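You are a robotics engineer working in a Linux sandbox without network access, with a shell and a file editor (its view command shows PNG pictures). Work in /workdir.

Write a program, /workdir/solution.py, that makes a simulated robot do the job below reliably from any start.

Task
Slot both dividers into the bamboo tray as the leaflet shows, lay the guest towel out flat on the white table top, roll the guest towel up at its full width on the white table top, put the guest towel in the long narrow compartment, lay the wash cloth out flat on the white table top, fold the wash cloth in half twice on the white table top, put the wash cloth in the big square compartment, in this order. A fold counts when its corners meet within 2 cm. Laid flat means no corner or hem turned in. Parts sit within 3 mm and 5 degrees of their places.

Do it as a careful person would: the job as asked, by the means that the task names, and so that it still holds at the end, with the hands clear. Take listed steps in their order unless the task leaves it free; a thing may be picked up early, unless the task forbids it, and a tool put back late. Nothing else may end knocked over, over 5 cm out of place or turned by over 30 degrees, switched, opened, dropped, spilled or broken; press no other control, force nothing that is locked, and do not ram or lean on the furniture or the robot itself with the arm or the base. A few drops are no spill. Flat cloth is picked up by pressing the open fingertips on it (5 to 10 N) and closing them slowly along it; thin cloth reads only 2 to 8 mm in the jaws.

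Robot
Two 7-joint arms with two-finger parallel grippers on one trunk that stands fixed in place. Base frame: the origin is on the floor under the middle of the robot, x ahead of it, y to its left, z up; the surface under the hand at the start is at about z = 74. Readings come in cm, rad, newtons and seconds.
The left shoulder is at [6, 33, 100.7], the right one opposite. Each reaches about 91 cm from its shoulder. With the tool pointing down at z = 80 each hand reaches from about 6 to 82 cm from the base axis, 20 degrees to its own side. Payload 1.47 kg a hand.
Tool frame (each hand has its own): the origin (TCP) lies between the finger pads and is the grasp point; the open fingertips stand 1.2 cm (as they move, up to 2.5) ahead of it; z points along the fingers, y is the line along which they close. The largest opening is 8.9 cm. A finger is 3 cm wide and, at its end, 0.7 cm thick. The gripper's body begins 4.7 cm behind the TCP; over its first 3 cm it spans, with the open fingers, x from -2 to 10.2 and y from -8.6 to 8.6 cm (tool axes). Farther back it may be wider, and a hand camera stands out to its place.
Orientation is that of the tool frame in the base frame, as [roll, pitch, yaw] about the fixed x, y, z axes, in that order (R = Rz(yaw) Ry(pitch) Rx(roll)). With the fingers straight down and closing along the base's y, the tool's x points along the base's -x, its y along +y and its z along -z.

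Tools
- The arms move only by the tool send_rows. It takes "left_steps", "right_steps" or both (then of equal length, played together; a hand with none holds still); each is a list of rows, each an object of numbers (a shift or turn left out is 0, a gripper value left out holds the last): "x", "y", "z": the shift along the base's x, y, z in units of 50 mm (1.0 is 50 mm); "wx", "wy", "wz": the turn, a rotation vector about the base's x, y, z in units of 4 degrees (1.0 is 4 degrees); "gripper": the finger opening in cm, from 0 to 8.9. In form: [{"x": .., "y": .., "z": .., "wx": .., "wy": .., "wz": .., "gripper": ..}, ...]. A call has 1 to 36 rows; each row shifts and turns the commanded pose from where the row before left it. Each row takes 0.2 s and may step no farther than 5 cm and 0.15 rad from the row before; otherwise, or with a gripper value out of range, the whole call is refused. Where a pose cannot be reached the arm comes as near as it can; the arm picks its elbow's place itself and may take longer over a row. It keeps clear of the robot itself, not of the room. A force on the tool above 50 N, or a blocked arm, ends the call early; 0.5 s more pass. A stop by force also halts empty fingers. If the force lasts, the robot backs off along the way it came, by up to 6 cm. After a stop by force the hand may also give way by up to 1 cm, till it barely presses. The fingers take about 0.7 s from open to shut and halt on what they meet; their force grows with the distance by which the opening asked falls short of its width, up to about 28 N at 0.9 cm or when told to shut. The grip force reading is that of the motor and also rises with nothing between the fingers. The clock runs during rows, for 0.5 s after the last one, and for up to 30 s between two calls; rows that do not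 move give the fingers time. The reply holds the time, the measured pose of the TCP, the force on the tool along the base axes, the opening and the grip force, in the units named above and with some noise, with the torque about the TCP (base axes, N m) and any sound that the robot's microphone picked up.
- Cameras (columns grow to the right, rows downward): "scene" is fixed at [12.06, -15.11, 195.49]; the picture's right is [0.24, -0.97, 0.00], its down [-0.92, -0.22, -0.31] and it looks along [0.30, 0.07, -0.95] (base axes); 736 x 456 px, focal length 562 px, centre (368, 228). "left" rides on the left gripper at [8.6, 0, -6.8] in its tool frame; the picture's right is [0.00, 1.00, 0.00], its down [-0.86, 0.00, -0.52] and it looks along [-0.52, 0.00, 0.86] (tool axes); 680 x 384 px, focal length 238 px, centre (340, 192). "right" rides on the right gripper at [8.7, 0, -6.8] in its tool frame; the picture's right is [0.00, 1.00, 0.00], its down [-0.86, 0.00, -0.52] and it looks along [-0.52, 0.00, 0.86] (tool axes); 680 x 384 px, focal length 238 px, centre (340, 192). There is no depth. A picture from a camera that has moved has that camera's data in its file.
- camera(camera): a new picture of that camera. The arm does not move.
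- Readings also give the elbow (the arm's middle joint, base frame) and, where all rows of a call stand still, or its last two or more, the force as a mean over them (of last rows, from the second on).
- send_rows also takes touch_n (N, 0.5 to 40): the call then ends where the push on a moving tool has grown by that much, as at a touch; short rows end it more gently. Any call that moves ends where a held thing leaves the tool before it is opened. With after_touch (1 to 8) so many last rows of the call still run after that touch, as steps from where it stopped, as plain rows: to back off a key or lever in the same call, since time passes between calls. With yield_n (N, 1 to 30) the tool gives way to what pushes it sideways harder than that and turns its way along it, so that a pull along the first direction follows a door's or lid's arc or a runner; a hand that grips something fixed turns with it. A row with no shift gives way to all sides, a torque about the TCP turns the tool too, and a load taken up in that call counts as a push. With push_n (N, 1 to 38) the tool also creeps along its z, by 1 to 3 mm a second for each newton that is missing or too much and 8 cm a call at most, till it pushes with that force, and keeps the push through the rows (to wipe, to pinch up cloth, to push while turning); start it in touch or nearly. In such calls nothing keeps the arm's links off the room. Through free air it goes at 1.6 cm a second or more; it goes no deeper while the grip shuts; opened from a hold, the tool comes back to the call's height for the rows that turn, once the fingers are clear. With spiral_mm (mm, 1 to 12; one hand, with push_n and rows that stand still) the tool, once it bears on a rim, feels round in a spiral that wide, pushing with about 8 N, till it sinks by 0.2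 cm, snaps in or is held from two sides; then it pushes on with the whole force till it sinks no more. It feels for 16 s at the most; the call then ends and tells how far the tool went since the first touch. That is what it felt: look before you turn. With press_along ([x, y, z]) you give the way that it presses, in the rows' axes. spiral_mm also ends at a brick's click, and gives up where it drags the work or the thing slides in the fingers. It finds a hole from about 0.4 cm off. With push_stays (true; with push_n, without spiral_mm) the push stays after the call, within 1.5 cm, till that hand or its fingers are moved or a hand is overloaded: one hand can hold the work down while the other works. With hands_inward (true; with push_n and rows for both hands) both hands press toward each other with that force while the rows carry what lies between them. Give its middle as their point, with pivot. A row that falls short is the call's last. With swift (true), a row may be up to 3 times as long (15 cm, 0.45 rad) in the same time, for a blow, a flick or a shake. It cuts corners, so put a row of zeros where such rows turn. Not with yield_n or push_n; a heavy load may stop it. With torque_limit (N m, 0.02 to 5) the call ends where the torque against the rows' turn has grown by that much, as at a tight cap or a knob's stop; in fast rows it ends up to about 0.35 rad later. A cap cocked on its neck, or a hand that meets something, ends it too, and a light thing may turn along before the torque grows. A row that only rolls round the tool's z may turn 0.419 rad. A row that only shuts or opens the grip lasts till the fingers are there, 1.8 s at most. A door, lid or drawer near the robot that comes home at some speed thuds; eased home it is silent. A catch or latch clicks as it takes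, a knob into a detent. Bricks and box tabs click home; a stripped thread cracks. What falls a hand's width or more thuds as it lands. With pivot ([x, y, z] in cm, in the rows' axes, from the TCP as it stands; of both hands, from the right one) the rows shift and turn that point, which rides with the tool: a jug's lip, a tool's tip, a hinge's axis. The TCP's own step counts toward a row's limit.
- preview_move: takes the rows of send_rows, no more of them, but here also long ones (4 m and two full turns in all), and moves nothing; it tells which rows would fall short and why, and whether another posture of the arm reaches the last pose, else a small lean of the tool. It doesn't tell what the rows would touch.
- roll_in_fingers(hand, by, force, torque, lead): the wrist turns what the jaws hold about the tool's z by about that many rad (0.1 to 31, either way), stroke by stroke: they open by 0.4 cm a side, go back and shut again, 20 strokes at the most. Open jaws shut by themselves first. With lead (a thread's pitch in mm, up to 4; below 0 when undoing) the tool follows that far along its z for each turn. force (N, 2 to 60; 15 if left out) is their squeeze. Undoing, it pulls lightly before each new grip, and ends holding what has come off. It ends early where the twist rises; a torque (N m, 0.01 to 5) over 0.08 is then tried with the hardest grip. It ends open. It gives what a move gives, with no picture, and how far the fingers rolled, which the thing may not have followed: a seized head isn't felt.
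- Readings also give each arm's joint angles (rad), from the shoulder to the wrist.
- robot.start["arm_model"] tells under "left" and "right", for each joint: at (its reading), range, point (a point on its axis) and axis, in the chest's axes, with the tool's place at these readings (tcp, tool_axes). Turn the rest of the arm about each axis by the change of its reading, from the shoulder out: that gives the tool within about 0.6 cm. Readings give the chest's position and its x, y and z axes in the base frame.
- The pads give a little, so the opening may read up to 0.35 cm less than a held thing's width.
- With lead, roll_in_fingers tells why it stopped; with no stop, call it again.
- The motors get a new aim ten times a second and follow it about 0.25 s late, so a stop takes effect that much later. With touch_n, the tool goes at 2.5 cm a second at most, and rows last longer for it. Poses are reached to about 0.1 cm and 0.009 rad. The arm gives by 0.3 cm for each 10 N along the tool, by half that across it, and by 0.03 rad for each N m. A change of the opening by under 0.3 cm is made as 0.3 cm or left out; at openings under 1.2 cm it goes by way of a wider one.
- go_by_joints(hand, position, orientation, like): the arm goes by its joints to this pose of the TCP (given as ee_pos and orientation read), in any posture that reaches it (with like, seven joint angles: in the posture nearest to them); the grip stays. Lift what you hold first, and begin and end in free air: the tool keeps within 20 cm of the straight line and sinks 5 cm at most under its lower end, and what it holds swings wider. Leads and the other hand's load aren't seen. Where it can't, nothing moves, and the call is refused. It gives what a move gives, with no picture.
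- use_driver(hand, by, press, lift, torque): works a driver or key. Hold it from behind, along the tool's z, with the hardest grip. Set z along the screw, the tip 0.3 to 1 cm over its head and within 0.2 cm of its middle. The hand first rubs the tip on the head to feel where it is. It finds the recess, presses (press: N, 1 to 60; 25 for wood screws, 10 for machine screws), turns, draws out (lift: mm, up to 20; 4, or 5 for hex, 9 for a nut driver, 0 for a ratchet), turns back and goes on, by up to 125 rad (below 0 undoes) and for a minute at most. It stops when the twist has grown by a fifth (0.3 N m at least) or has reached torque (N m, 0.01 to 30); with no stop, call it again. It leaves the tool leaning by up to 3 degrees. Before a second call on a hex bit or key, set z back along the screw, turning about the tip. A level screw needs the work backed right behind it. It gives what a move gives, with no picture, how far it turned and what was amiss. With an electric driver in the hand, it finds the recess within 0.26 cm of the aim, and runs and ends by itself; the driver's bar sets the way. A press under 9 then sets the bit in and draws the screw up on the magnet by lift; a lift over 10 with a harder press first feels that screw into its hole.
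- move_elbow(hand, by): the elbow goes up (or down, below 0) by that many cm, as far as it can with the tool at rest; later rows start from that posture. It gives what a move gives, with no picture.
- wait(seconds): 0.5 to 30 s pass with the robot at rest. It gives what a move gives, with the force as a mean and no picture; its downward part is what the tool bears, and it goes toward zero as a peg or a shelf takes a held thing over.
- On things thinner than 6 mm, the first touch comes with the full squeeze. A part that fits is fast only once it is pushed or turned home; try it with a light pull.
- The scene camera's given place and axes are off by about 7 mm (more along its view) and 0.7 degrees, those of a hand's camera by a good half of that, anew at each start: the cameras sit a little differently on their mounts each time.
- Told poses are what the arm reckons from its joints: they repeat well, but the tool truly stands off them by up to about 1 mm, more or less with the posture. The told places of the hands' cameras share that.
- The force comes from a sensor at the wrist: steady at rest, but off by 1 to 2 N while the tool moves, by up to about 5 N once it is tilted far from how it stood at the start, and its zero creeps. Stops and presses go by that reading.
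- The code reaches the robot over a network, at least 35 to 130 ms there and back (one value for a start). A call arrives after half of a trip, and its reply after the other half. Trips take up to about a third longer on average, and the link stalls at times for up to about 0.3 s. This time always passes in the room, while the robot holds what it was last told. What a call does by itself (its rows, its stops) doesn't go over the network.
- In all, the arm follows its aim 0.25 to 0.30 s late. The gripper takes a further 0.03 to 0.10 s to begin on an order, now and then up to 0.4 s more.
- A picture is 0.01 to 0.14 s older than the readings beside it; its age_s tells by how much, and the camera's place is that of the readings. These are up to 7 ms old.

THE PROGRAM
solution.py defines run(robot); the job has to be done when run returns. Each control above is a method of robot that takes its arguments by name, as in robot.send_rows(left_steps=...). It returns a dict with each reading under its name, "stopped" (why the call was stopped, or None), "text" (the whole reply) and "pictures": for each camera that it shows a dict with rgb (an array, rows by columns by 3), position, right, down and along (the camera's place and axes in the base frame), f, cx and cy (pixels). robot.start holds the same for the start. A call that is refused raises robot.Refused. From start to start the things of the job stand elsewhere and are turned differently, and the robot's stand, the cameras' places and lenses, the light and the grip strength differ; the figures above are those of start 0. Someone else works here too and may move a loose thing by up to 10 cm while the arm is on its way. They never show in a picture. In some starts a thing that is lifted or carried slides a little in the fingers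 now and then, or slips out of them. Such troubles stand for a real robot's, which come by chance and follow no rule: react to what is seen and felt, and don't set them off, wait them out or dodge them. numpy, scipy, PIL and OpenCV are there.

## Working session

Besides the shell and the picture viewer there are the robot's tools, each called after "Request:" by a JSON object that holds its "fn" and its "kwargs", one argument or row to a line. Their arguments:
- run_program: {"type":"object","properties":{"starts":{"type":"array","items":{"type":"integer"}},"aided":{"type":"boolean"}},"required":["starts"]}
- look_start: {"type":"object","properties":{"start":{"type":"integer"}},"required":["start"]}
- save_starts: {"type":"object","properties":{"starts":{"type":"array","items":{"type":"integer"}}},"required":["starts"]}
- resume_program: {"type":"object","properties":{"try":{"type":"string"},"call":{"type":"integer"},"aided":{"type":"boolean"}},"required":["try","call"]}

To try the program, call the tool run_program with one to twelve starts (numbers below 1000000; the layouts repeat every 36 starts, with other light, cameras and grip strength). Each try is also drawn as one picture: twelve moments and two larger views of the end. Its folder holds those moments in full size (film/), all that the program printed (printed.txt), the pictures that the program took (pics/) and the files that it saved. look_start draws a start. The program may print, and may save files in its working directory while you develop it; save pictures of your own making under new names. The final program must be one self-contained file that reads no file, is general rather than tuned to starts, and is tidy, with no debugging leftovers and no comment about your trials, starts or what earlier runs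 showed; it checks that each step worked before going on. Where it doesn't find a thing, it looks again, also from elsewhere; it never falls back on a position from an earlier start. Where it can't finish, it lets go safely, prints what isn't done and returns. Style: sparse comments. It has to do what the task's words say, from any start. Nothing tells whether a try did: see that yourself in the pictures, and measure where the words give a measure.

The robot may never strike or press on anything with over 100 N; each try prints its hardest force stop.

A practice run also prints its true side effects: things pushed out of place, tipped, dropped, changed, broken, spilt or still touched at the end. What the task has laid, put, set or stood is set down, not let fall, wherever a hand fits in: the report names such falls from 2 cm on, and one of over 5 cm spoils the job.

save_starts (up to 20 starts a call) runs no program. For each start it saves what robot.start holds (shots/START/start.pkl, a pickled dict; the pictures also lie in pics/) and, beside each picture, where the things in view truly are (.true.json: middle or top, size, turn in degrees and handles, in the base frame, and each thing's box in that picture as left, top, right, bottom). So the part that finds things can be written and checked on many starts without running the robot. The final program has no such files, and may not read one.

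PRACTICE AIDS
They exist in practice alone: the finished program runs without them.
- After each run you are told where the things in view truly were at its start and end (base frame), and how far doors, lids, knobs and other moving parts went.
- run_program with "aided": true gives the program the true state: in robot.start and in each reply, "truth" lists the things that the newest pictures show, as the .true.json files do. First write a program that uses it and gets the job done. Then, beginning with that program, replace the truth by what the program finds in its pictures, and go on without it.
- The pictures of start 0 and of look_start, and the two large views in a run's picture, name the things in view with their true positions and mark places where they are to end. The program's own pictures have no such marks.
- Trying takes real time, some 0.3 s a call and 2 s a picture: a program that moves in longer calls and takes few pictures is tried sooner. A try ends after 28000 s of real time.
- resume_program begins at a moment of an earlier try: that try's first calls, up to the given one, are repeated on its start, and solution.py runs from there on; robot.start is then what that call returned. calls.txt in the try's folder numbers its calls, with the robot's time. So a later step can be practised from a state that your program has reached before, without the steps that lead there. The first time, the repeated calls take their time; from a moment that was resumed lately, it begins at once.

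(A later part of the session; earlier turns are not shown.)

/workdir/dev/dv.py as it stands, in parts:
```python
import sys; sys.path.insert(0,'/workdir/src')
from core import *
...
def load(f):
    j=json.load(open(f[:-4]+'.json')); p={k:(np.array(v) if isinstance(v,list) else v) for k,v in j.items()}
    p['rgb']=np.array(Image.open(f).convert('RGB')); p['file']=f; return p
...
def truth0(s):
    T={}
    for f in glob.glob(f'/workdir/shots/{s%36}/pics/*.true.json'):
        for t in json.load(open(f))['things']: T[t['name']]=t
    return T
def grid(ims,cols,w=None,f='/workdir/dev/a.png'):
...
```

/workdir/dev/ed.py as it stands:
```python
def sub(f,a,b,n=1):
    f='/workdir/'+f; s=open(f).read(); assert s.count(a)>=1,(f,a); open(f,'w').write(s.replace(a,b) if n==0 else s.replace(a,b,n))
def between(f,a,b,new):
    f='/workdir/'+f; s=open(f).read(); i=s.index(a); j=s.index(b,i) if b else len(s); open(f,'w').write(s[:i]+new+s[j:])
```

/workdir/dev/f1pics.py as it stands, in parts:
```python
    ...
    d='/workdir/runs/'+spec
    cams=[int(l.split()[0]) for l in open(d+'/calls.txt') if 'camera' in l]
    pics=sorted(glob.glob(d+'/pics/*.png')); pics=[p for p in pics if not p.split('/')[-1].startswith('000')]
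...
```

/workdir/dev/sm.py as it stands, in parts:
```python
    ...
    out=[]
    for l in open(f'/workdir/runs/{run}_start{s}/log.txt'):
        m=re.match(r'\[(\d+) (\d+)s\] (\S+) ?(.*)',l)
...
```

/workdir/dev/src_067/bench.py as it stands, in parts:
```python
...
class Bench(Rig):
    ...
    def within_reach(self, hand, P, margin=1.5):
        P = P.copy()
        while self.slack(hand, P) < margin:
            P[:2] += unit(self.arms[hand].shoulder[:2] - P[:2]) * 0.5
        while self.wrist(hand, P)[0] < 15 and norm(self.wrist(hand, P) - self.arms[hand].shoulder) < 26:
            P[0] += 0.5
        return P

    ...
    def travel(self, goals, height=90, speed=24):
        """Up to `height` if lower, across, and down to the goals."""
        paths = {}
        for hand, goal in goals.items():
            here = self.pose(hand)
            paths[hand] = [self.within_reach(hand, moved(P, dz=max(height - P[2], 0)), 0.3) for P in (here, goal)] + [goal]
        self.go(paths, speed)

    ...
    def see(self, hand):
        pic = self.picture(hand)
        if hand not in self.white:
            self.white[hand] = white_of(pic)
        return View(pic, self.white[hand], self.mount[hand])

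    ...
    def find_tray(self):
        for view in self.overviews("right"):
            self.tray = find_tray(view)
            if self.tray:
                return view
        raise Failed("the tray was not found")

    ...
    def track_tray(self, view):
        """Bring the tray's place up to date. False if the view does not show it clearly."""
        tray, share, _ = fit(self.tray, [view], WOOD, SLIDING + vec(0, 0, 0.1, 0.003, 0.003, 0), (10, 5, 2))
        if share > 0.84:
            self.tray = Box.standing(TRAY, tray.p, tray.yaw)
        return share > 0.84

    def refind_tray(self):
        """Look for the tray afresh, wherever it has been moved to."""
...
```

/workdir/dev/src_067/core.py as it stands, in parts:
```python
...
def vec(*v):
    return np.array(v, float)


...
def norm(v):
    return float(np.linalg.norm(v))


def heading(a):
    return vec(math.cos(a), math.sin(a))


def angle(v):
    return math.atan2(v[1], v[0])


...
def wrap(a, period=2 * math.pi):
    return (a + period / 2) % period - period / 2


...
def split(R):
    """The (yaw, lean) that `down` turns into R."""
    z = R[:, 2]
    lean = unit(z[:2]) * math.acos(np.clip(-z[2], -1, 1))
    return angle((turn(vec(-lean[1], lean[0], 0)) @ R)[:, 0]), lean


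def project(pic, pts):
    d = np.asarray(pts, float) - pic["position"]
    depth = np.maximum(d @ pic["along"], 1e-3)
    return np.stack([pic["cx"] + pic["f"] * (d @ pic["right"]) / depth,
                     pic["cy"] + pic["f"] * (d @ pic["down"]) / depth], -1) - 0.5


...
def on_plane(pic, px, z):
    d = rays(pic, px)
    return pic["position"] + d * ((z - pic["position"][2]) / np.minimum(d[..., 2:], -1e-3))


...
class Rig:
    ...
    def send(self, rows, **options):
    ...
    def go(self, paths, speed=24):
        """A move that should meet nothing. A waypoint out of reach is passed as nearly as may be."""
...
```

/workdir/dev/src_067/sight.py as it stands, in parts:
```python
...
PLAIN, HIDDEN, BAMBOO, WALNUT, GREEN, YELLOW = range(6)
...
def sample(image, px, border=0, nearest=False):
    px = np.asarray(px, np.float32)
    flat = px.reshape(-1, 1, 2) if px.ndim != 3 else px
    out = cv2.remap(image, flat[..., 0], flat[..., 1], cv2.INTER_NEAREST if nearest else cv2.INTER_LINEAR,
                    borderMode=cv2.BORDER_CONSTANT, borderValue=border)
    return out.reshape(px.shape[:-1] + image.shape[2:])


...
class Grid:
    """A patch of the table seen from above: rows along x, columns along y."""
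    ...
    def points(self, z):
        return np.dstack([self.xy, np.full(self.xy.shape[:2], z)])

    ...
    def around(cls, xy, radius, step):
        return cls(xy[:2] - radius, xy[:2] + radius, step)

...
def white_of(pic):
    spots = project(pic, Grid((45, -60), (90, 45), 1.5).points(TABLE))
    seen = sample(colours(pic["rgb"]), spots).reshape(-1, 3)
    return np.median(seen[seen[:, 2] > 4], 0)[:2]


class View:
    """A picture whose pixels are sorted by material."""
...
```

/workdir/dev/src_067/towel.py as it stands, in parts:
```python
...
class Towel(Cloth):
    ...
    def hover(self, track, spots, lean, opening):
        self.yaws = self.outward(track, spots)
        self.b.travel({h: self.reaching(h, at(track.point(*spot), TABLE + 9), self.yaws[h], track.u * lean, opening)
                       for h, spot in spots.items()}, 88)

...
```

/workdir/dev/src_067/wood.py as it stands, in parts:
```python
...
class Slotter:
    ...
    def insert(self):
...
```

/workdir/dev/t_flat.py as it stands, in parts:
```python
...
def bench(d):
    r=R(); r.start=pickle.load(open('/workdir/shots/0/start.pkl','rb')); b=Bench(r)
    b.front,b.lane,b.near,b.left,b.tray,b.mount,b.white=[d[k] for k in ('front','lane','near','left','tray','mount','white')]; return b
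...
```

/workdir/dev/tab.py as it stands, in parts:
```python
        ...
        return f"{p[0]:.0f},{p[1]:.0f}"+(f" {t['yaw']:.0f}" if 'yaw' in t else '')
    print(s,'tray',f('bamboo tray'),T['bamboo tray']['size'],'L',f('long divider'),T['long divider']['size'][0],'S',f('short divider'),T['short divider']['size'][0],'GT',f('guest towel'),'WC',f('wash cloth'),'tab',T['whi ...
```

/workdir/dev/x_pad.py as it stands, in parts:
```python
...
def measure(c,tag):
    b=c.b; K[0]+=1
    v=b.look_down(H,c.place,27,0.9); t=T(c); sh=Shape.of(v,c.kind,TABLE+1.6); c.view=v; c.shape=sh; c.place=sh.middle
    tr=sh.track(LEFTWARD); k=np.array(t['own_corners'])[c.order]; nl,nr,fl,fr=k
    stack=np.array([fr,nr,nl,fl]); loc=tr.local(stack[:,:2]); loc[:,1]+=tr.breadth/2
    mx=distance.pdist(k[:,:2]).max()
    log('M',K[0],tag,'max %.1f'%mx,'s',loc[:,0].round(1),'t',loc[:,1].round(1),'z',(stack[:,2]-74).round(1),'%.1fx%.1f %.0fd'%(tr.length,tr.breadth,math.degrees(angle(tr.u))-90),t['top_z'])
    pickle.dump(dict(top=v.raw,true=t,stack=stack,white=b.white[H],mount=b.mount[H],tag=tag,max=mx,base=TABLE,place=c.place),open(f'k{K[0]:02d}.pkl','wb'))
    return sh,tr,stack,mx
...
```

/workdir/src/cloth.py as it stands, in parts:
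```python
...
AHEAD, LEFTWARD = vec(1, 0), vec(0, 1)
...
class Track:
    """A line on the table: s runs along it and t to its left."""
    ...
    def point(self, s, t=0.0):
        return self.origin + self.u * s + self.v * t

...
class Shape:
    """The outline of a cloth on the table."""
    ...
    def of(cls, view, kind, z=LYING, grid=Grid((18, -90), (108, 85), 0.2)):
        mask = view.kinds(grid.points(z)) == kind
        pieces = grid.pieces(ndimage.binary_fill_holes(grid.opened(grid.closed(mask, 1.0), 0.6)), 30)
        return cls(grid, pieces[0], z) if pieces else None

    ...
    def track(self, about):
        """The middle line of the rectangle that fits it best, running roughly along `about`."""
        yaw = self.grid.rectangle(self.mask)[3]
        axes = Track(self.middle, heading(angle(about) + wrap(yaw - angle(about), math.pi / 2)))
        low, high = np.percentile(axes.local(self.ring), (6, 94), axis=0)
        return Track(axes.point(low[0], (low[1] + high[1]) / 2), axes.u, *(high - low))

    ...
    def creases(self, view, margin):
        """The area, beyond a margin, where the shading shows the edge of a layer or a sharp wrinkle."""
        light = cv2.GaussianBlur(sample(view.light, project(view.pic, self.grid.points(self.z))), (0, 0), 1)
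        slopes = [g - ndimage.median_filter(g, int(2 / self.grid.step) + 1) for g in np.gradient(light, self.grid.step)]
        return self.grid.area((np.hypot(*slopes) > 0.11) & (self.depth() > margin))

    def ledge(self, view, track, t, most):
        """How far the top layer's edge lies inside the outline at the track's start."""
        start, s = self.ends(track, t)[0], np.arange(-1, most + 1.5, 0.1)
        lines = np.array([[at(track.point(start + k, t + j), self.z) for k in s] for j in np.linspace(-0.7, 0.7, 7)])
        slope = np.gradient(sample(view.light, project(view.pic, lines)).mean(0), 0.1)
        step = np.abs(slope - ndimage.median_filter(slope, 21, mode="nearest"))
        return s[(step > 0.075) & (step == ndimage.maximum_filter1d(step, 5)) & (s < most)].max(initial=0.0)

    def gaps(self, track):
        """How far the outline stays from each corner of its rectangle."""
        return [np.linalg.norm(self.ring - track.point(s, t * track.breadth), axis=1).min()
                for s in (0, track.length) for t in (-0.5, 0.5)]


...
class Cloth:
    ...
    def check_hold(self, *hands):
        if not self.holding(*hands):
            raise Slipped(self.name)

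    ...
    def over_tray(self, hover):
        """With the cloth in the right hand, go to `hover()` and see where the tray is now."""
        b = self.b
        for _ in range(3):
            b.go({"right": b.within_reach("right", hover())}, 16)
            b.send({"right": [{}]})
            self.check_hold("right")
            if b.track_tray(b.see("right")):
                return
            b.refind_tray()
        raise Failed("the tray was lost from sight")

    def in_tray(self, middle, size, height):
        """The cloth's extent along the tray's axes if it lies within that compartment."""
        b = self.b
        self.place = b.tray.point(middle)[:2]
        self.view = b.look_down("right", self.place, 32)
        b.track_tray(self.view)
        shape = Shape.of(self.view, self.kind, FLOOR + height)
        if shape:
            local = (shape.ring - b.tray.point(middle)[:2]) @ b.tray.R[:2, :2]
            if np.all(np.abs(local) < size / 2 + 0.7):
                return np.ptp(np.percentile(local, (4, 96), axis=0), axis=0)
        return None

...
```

View /workdir/dev/a.png

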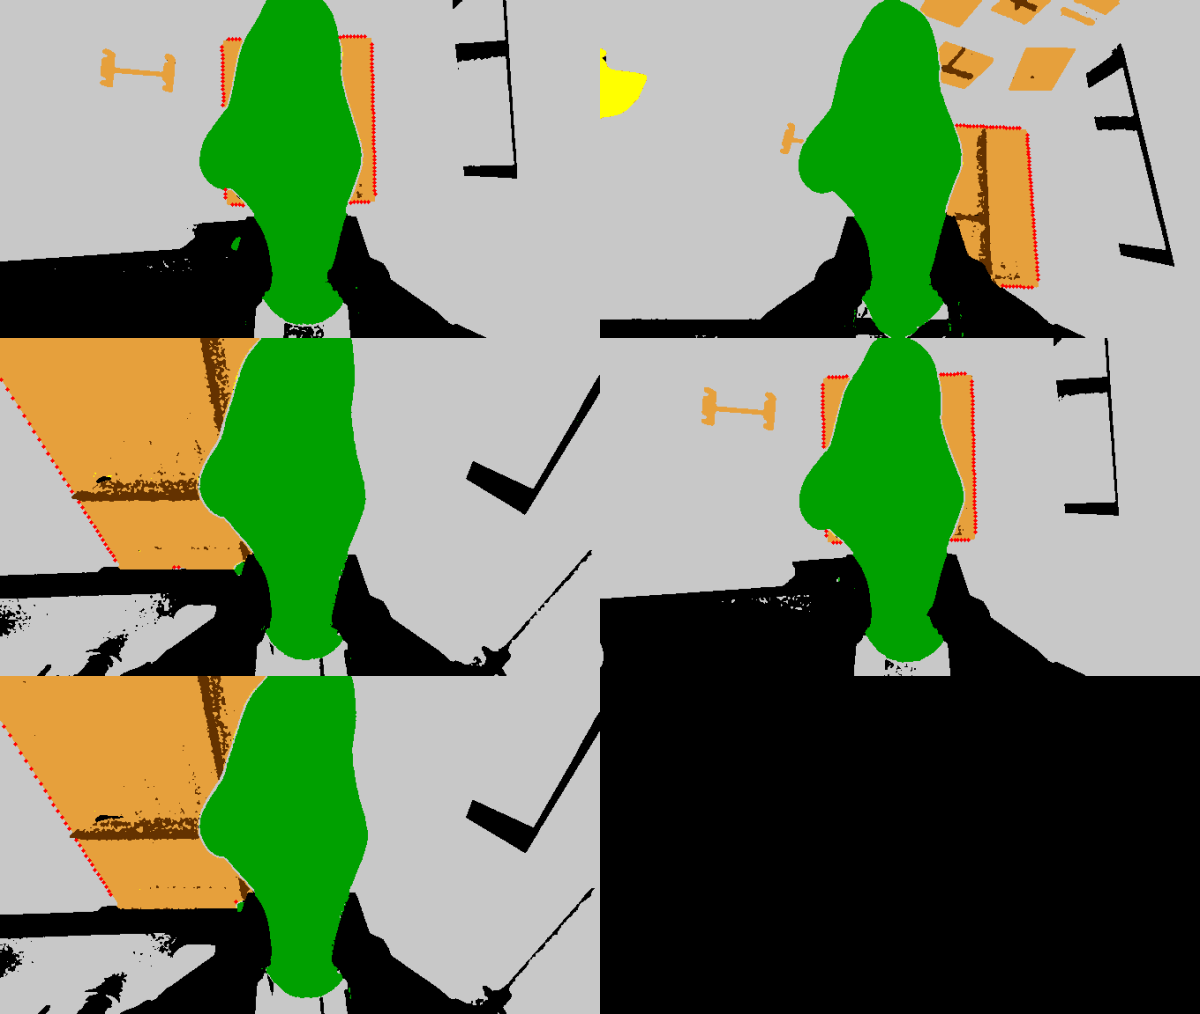

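```bash
cd /workdir; cat > /tmp/e.py <<'E'
import sys; sys.path.insert(0,'/workdir/dev')
from ed import *
between('src/cloth.py','        for _ in range(3):\n            b.go({"right": b.within_reach("right", hover())}, 16)','    def in_tray','''        b.go({"right": b.within_reach("right", hover())}, 16)
        b.send({"right": [{}]})
        if not b.track_tray(b.see("right")):
            b.refind_tray()
            b.travel({"right": b.within_reach("right", hover())}, 100, 16)
        self.check_hold("right")

''')
sub('src/bench.py','''        self.tray = find_tray(view)
        if not self.tray:
            view = self.find_tray()
''','''        if self.track_tray(view):
            return
        self.tray = find_tray(view)
        if not self.tray:
            view = self.find_tray()
''')
E
python3 /tmp/e.py; cat > dev/ends.py <<'E'
import sys; sys.path[:0]=['/workdir/src','/workdir/dev']
from dv import load, grid
from wash import *
import glob
ims=[]
for d in sorted(glob.glob(f'/workdir/runs/{sys.argv[1]}_start*')):
    p=load(sorted(glob.glob(d+'/pics/*_right.png'),key=lambda f:int(f.split('/')[-1].split('_')[0]))[-1])
    im=p['rgb'][0:340,170:510].copy(); im=np.clip(im*(215/np.percentile(im,92)),0,255).astype(np.uint8); cv2.putText(im,d[-4:],(3,18),0,.7,(255,0,0),2); ims.append(im)
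grid(ims,4,340)
E
python3 dev/ends.py 075; grep -n "refind_tray" src/*.py
```

```text
src/bench.py:215:    def refind_tray(self):
src/cloth.py:312:            b.refind_tray()
src/cloth.py:532:            b.refind_tray()
src/wood.py:44:                b.refind_tray()
src/wood.py:221:            b.refind_tray()
src/wood.py:298:            b.refind_tray()
```

View /workdir/dev/a.png

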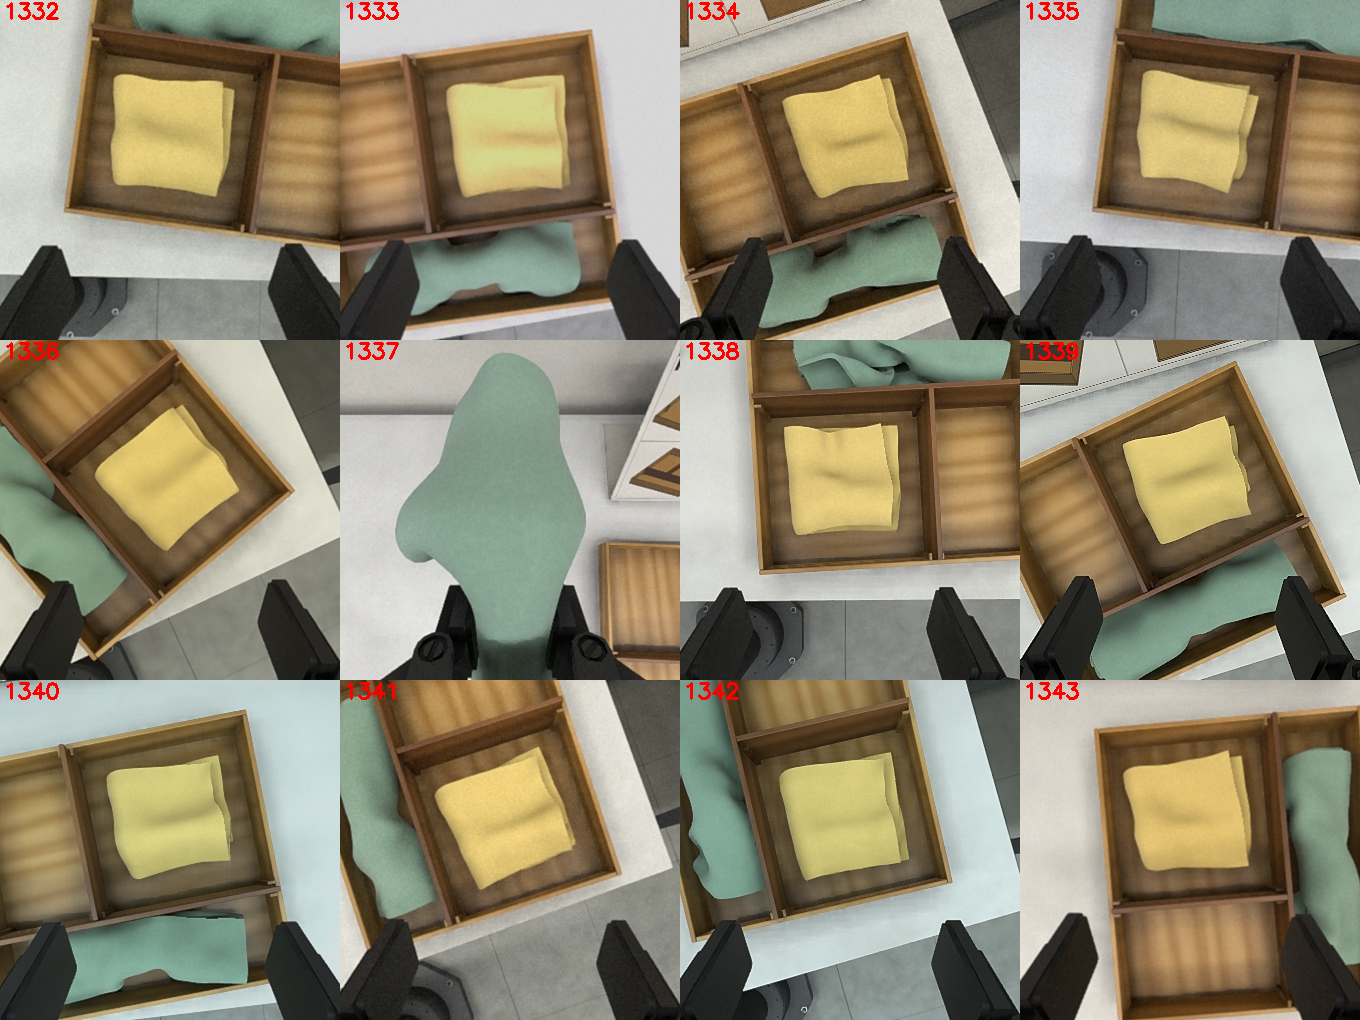

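```bash
cd /workdir; cat > dev/rolls.py <<'E'
import sys; sys.path[:0]=['/workdir/src','/workdir/dev']
from dv import load, grid, truth0
from wash import *
import glob,json
ims=[]
for d in sorted(glob.glob(f'/workdir/runs/{sys.argv[1]}_start*')):
    t=truth0(int(d.split('start')[-1]))['long narrow compartment']; c=vec(*t['top'][:2]); u=heading(math.radians(t['yaw']))
    fs=sorted(glob.glob(d+'/pics/*_right.json'),key=lambda f:int(f.split('/')[-1].split('_')[0]))
    for f in fs:
        j=json.load(open(f)); p=vec(*j['position'])
        if abs(p[2]-106)<.4 and j['along'][2]<-.999 and abs(norm(p[:2]-c)-6.4)<2 and abs(wrap(angle(c-p[:2])-angle(-vec(*j['down'][:2]))))<.4:
            pic=load(f[:-5]+'.png'); S,T=np.meshgrid(np.arange(-19,19,.1),np.arange(-7,7,.1)); P=np.dstack([c[0]+T*u[0]+S*u[1],c[1]+T*u[1]-S*u[0],S*0+77.5])
            im=sample(pic['rgb'],project(pic,P)); im=np.clip(im*(215/np.percentile(im,92)),0,255).astype(np.uint8); cv2.putText(im,d[-4:]+' '+f.split('/')[-1][:4],(3,15),0,.55,(255,0,0),2); ims.append(im)
grid(ims,3,420)
E
python3 dev/rolls.py 075
```

```text
(no output)
```

View /workdir/dev/a.png

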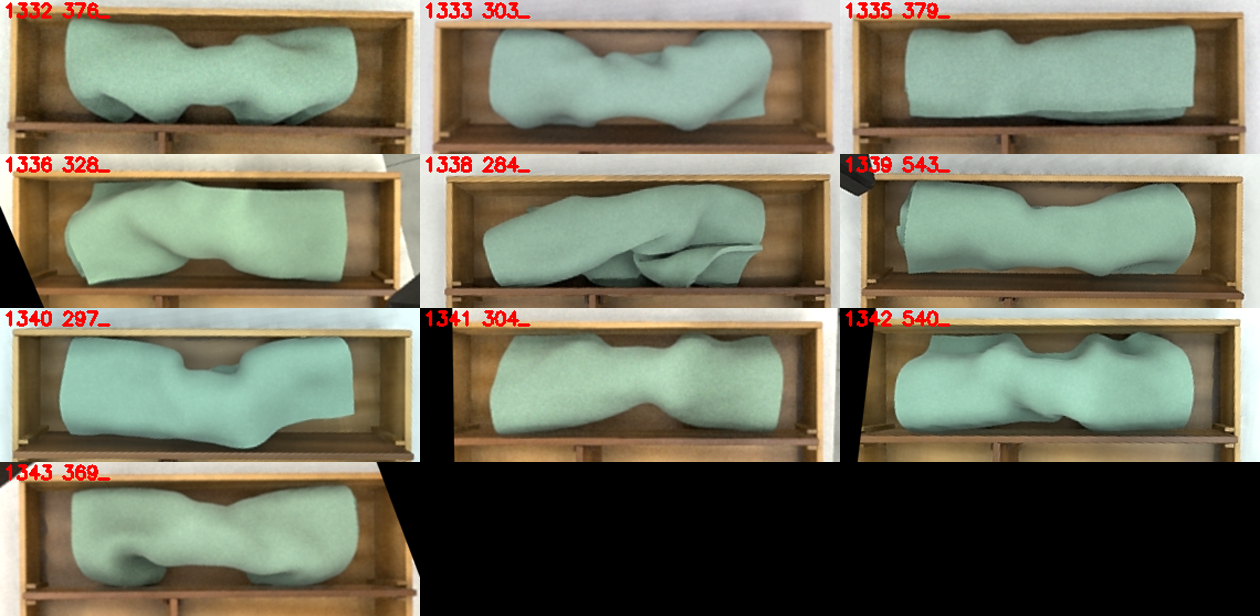

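```bash
cd /workdir; cat > dev/story.py <<'E'
import sys; sys.path[:0]=['/workdir/src','/workdir/dev']
from dv import load, grid, truth0
from wash import *
import glob,json
run,lo,hi=sys.argv[1],int(sys.argv[2]),int(sys.argv[3]); ims=[]
for s in sys.argv[4:]:
    d=f'/workdir/runs/{run}_start{s}'
    fs=sorted(glob.glob(d+'/pics/*t.json'),key=lambda f:int(f.split('/')[-1].split('_')[0]))
    calls=[l.split() for l in open(d+'/calls.txt') if l.split()[-1]=='camera']
    for f,c in zip(fs[len(fs)-len(calls):],calls):
        j=json.load(open(f)); p=vec(*j['position'])
        if not lo<=float(c[1])<=hi or p[2]<103: continue
        pic=load(f[:-5]+'.png'); m=on_plane(pic,vec(340,150),75)[:2]
        v=View(pic,white_of(pic),np.zeros(6)); sh=[k for k in (Shape.of(v,g) for g in (GREEN,YELLOW)) if k]
        if not sh: continue
        m=min(sh,key=lambda k:norm(k.middle-m)).middle; g=Grid.around(m,25,.36)
        im=sample(pic['rgb'],project(pic,g.points(74.8)))[::-1,::-1]; im=np.clip(im*(215/np.percentile(im,90)),0,255).astype(np.uint8).copy()
        cv2.putText(im,f'c{c[0]} {float(c[1]):.0f}s',(2,11),0,.42,(255,0,0),1); cv2.putText(im,f'{s} {m[0]:.0f},{m[1]:.0f}',(2,135),0,.4,(0,0,255),1); ims.append(im)
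grid(ims,10,139)
E
python3 dev/story.py 075 150 3100 1334
```

```text
(no output)
```

View /workdir/dev/a.png

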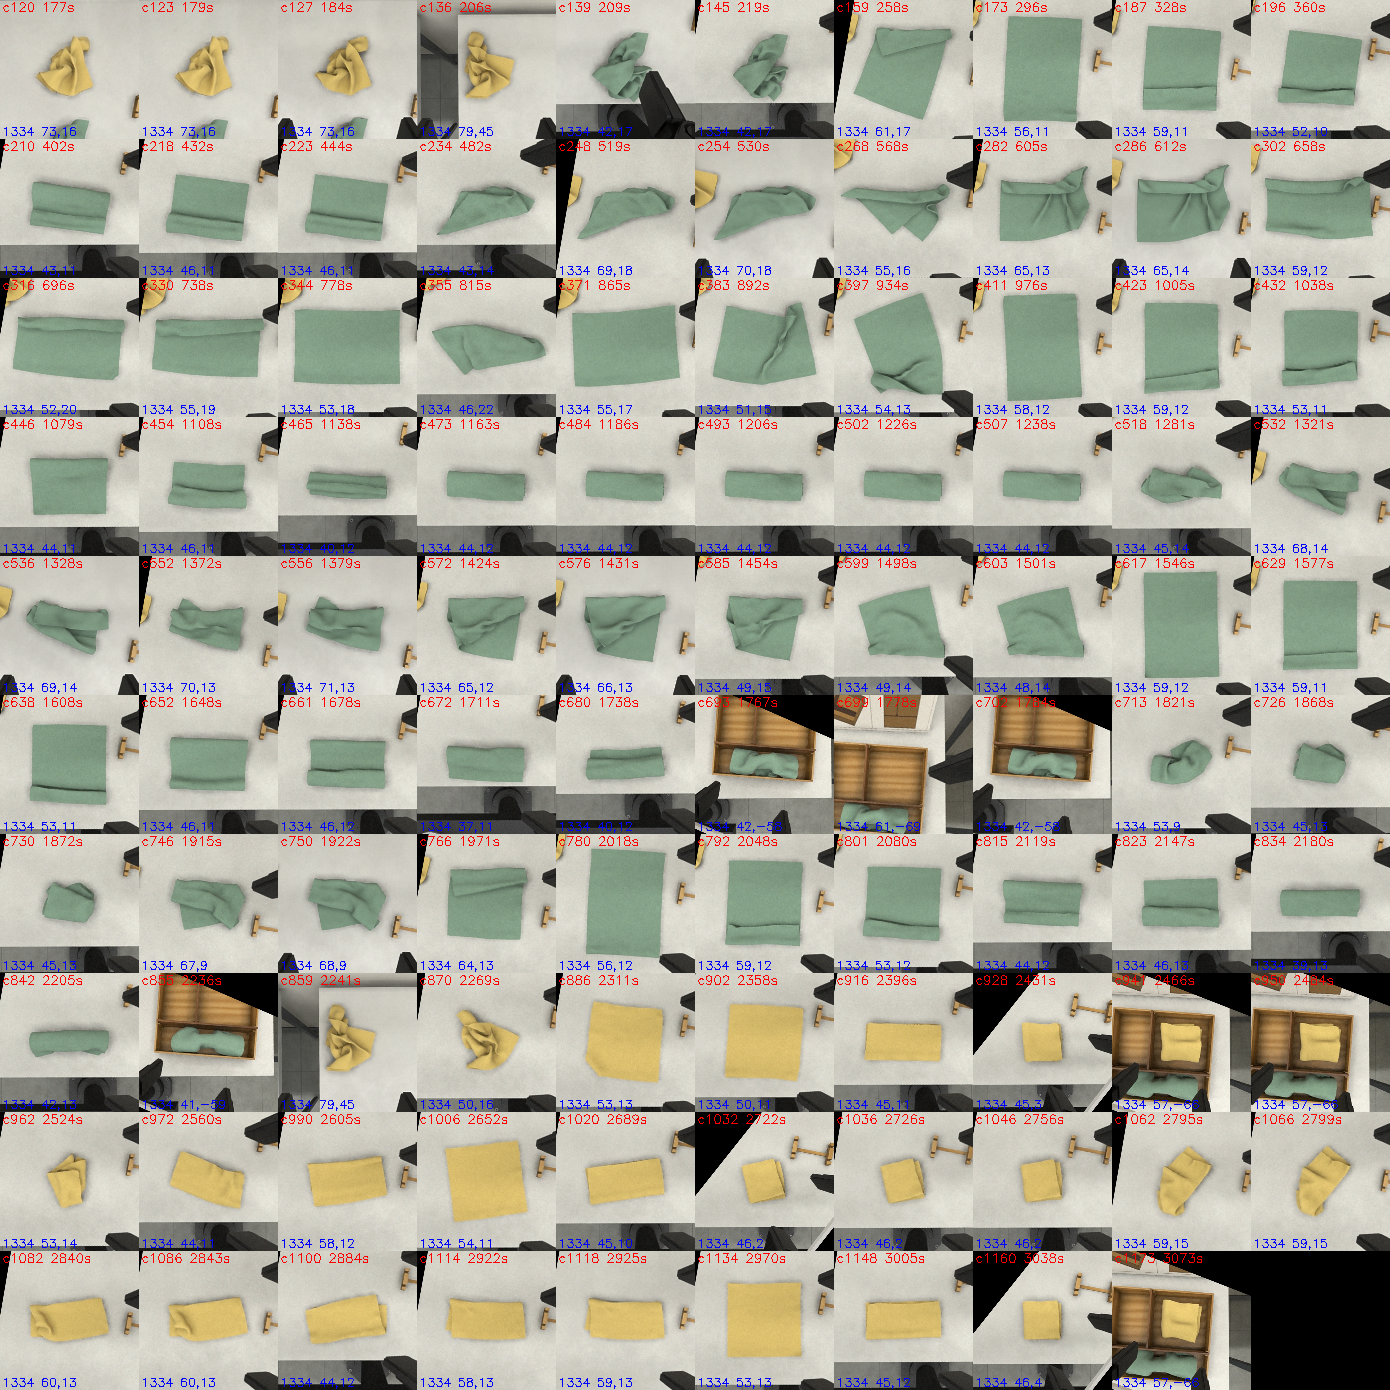

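```bash
cd /workdir; sed -i 's/grid(ims,10,139)/grid(ims,14,100)/; s/g=Grid.around(m,25,.36)/g=Grid.around(m,24,.48)/; s/(2,11),0,.42/(1,9),0,.35/; s/f.{s} {m\[0\]:.0f},{m\[1\]:.0f}.,(2,135),0,.4/s,(2,97),0,.35/' dev/story.py; python3 - <<'E'
import sys; sys.path.insert(0,'/workdir/dev')
from ed import *
sub('dev/story.py',"        m=min(sh,","        if ims and float(c[1])-last<14 and float(c[1])>last: continue\n        last=float(c[1])\n        m=min(sh,")
E
python3 dev/story.py 075 230 3100 1332 1338 1339 1342
```

```text
(no output)
```

View /workdir/dev/a.png

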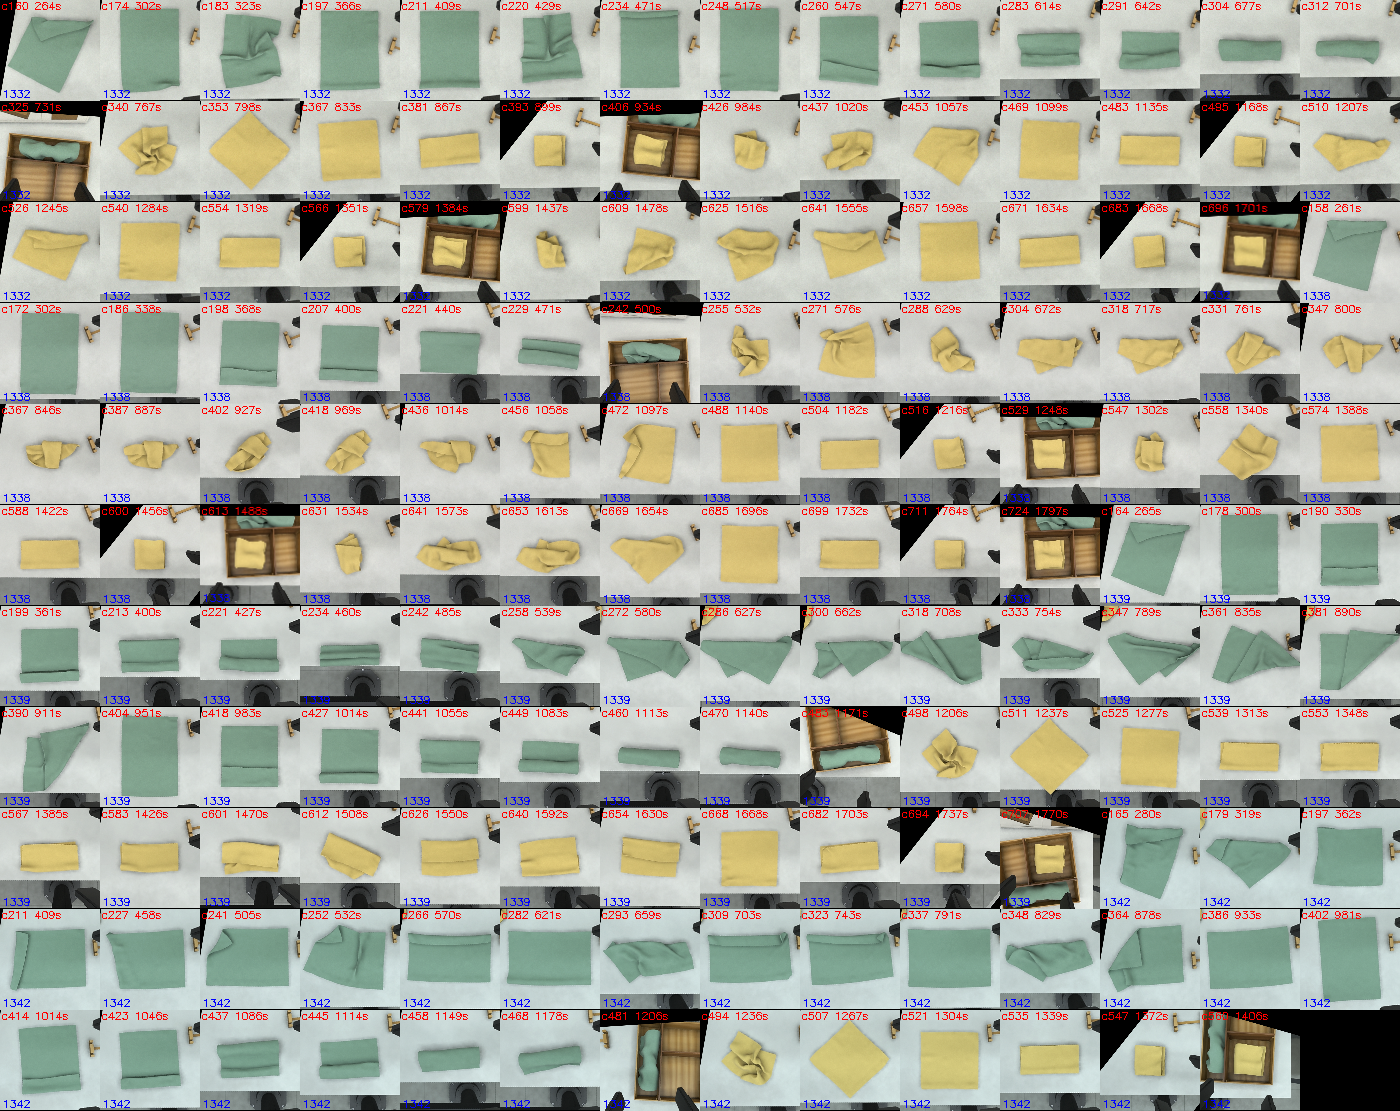

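```bash
cd /workdir; cat > dev/pads.py <<'E'
import sys; sys.path[:0]=['/workdir/src','/workdir/dev']
from dv import load, grid, truth0
from wash import *
import glob,json
ims=[]
for d in sorted(glob.glob(f'/workdir/runs/{sys.argv[1]}_start*')):
    fs=sorted(glob.glob(d+'/pics/*_right.json'),key=lambda f:int(f.split('/')[-1].split('_')[0])); white=white_of(load(fs[1][:-5]+'.png'))
    for f in fs:
        j=json.load(open(f)); p=vec(*j['position'])
        if (abs(p[2]-106)<.4 or abs(p[2]-104)<.4) and j['along'][2]<-.999:
            pic=load(f[:-5]+'.png'); v=View(pic,white,np.zeros(6)); tray=p[2]>105; c=p[:2]-vec(*j['down'][:2])*6
            s=Shape.of(v,YELLOW,75.6+.6*tray,Grid.around(c,17,.1))
            if not s or norm(s.middle-c)>4.5: continue
            tr=s.track(LEFTWARD); ac=Track(tr.point(0,-tr.breadth/2),tr.v)
            m=(s.ledge(v,tr,2.8-tr.breadth/2,4),s.ledge(v,ac,-4,3),s.gaps(tr)[0]); k=8
            S,Tt=np.meshgrid(np.arange(16.5,-2,-1/k),np.arange(-9.25,9.25,1/k)); P=np.dstack([tr.origin[0]+S*tr.u[0]+Tt*tr.v[0],tr.origin[1]+S*tr.u[1]+Tt*tr.v[1],S*0+s.z])
            l=sample(v.light,project(v.pic,P)); l=np.clip(170+(l-np.median(l[40:110,40:110]))*260,0,255).astype(np.uint8); im=np.dstack([l]*3)
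            cv2.putText(im,d[-4:]+(' T' if tray else ''),(2,11),0,.45,(255,0,0),1); cv2.putText(im,'%.1f %.1f g%.1f'%m,(15,90),0,.45,(0,0,255),1); cv2.putText(im,'%.1fx%.1f %.0f'%(tr.length,tr.breadth,s.area),(15,108),0,.45,(0,0,255),1); cv2.putText(im,'cr %.1f'%s.creases(v,2.8),(15,126),0,.45,(0,0,255),1); ims.append(im)
grid(ims,9,148)
E
python3 dev/pads.py 075
```

```text
(no output)
```

View /workdir/dev/a.png

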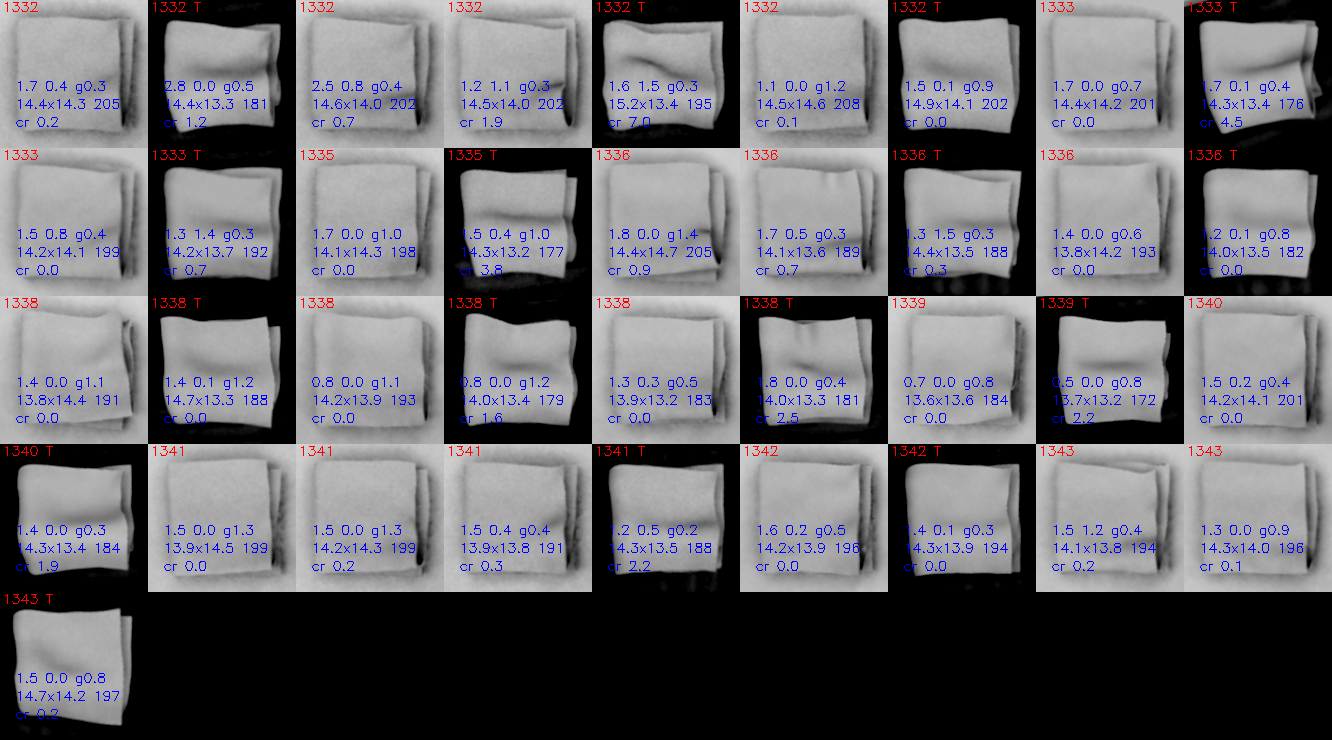

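```bash
cd /workdir; cat dev/x_stow.py | head -70; cat dev/x_pad.py | head -40
```

```text
from clothlog import *
H='right'
def shot(c,tag):
    c.b.send({H:[{}]}); im=c.b.picture(H)['rgb'][84:384,170:510].copy(); cv2.putText(im,f'{M[0]+1} {tag} {c.b.width(H):.2f}',(4,18),0,.65,(255,0,0),2); Image.fromarray(im).save(f'm{M[0]+1:02d}a.png')
def placer(c,track,side,k=0):
    b=c.b
    def over(s,z,grip=0.0,lean=0.0):
        u=heading(angle(track.u)+wrap(b.tray.yaw-angle(track.u),math.pi/2))
        tip=at(Track(b.tray.p[:2],u).point(s+k,side),FLOOR+z)
        return c.reaching(H,tip,c.yaws[H]+wrap(angle(u)-angle(track.u)),u*lean,grip=grip,way=perp(u))
    return over
def edge(c,sh,tag,about,bite,side=0.0,tilt=.2):
    b=c.b; track=sh.track(about); k=bite-4.5; over=placer(c,track,side,k)
    s=c.scoop(sh,track,{H:side},bite,tilt); c.w=b.width(H)
    c.stroke(track,{H:(s,side)},[(0,3,0,0),(4,9,0,0),(4,16,0,0)],8); shot(c,tag)
    b.go({H:over(8-k,16)},16)
    b.go({H:[over(8-k,13-k),over(6-k,10.5-k),over(1,6.5),over(-1.5,3.8),over(-2.3,2.0)]},8)
    b.go({H:[over(-2.5,2.0,1.8),over(-3.6,2.2,3.4),over(-4.6,2.6,5),over(-4.6,2.6,5),over(-4.8,9,5)]},4)
def ridge(c,sh,tag,off,push):
    b=c.b; tr=sh.track(LEFTWARD); line=Track(tr.point(tr.length/2),tr.v); spot=(off,1.0)
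    c.pinch({H:Pinch(line.point(*spot),line.u)},{H:b.yaw(H,line.origin,angle(line.v),math.pi)},8.0,6,push=8); c.w=b.width(H); z=c.tip(H)[2]-(FLOOR if c.inside else TABLE)
    over=placer(c,line,spot[1],off)
    c.stroke(line,{H:spot},[(0,3,0,0),(0,14,0,0)],8); shot(c,tag)
    b.go({H:over(-8,14)},16); b.go({H:[over(-8,8.5),over(-5,6.5),over(-1.5,3.5),over(0,z+.3)]},8)
    b.send({H:[{}]+[{"gripper":float(g)} for g in np.linspace(c.w,8.5,8)[1:]]+[{}]},push_n=push)
    b.go({H:moved(b.pose(H),dz=6)},10)
VAR={'S':lambda *a:edge(*a,-LEFTWARD,4.5),'s':lambda *a:edge(*a,-LEFTWARD,3.3),
     'N':lambda *a:edge(*a,AHEAD,4.5),'n':lambda *a:edge(*a,AHEAD,3.3),'V':lambda *a:ridge(*a,1.5,8)}
def mx(c): return distance.pdist(np.array(T(c)['own_corners'])[:,:2]).max()
def stack(c,sh):
    nl,nr,fl,fr=np.array(T(c)['own_corners'])[c.order]; st=np.array([fr,nr,nl,fl]); loc=sh.track(LEFTWARD).local(st[:,:2]); return loc-loc[1:3].mean(0)
def experiment(robot,names):
    b=Bench(robot); t=Towel(b); c=WashCloth(b)
    b.survey(); b.find_lane(); t.park(); i=0
    for n in range(5):
        sh=c.flatten(t,n>0)
        try:
            sh=c.first_fold(sh)
            if not sh and Shape.of(c.view,c.kind).track(AHEAD).length>15: continue
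            sh=sh or Shape.of(c.view,c.kind,TABLE+.7)
            c.attempt(c.second_fold,sh); sh=Shape.of(c.view,c.kind,TABLE+1.6); m=mx(c); k=0; c.inside=False
            if m>3.2: continue
            while m<4.5:
                if b.now['t']>CAP[0]: raise Failed('cap')
                v=names[i%len(names)]; i+=1; k+=1; a=stack(c,sh)
                VAR[v](c,sh,v); c.inside=True; c.place=b.tray.p[:2]; c.view=b.look_down(H,c.place,30); r=c.tidy(FLOOR) is not None
                sh=Shape.of(c.view,c.kind,FLOOR+1.6); tr=sh.track(LEFTWARD); d=stack(c,sh)-a
                off=Track(b.tray.p[:2],tr.u).local(tr.point(tr.length/2))
                log('STOWED',v,k,r,'%.1f>%.1f'%(m,mx(c)),'w',c.w,'%.1fx%.1f'%(tr.length,tr.breadth),'top %.1f'%(T(c)['top_z']-FLOOR),'ds',d[:,0].round(1),'dt',d[:,1].round(1),'off',off.round(1),'img',M[0]); m=mx(c)
            return
        except (Slipped,Blocked) as e: log('EXC',str(e)[:60]); c.set_down()
from clothlog import *
K=[0]
H='right'
def measure(c,tag):
    b=c.b; K[0]+=1
    v=b.look_down(H,c.place,27,0.9); t=T(c); sh=Shape.of(v,c.kind,TABLE+1.6); c.view=v; c.shape=sh; c.place=sh.middle
    tr=sh.track(LEFTWARD); k=np.array(t['own_corners'])[c.order]; nl,nr,fl,fr=k
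    stack=np.array([fr,nr,nl,fl]); loc=tr.local(stack[:,:2]); loc[:,1]+=tr.breadth/2
    mx=distance.pdist(k[:,:2]).max()
    log('M',K[0],tag,'max %.1f'%mx,'s',loc[:,0].round(1),'t',loc[:,1].round(1),'z',(stack[:,2]-74).round(1),'%.1fx%.1f %.0fd'%(tr.length,tr.breadth,math.degrees(angle(tr.u))-90),t['top_z'])
    pickle.dump(dict(top=v.raw,true=t,stack=stack,white=b.white[H],mount=b.mount[H],tag=tag,max=mx,base=TABLE,place=c.place),open(f'k{K[0]:02d}.pkl','wb'))
    return sh,tr,stack,mx
def shot(c,tag,suffix='x'):
    c.b.send({H:[{}]}); im=c.b.picture(H)['rgb'][84:384,170:510].copy(); cv2.putText(im,f'{K[0]+1} {tag} {c.b.width(H):.2f}',(4,18),0,.65,(255,0,0),2); Image.fromarray(im).save(f'k{K[0]+1:02d}{suffix}.png')
def lay(c,sh,track,s,side,bite,tag):
    b=c.b; w=b.width(H)
    c.stroke(track,{H:(s,side)},[(0,3,0,0),(4,9,0,0),(4,16,0,0)],8); shot(c,tag)
    tr=Track(sh.middle+np.clip(c.spot-sh.middle,-4,4),track.u); k=bite-4.5
    over=lambda s,z,g=0.:c.reaching(H,at(tr.point(s+k,side),TABLE+z),c.yaws[H],grip=g,way=tr.v)
    b.go({H:[over(8,16),over(8,13-k),over(6,10.5-k),over(1,6.5),over(-1.5,3.8),over(-2.3,2.0)]},8)
    b.go({H:[over(-2.5,2.0,1.8),over(-3.6,2.2,3.4),over(-4.6,2.6,5),over(-4.6,2.6,5),over(-4.8,9,5)]},4); c.place=tr.origin; log('EDGE w',w)
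def edge(c,sh,tr,tag,side,bite,tilt):
    s=c.scoop(sh,tr,{H:side},bite,tilt); lay(c,sh,tr,s,side,bite,tag)
def gather(c,sh,tr,tag,side,bite,top,most=.45):
    b=c.b; hold=sh.ends(tr,side)[0]+bite; spots={H:(hold,side)}; grip=bite+1.5
    def jaws(g,dz=0):
        gap=max(g,1.0); lean=min(math.asin(min(top/(gap+.7),1)),most)
        low=max(0.7*math.sin(lean),top-gap*math.sin(lean) if lean==most else 0)
        return (-gap/2*math.cos(lean),low+gap/2*math.sin(lean)+dz,lean,g)
    c.yaws=c.outward(tr,spots); s,z,lean,g=jaws(grip)
    b.travel({H:c.reaching(H,at(tr.point(hold+s,side),TABLE+6),c.yaws[H],tr.u*lean,grip,tr.v,.5)},88)
    c.stroke(tr,spots,[jaws(grip,2),jaws(grip),jaws(grip)],6); f=b.force(H)
    c.stroke(tr,spots,[jaws(g) for g in np.linspace(grip,0,11)[1:]]+[jaws(0)]*2,12); log('GATHER',f,b.force(H))
    lay(c,sh,tr,hold,side,bite,tag)
def ridge(c,sh,tr,tag,way,off,grip,path,push=8,spread=0.0,side=0.0):
    b=c.b; u=unit(tr.u*way[0]+tr.v*way[1]); mid=tr.point(tr.length/2); line=Track(mid,u); spots={H:(off,side)}
    yaws={H:b.yaw(H,mid,angle(line.v),math.pi)}
    c.pinch({H:Pinch(line.point(off,side),u)},yaws,grip,6,push=push); w=b.width(H); z=c.tip(H)[2]-TABLE
    c.stroke(line,spots,[(0,3,0,0),(0,9,0,0),(0,14,0,0)],8); shot(c,tag)
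    to=Track(mid+np.clip(c.spot-mid,-4,4),u)
```

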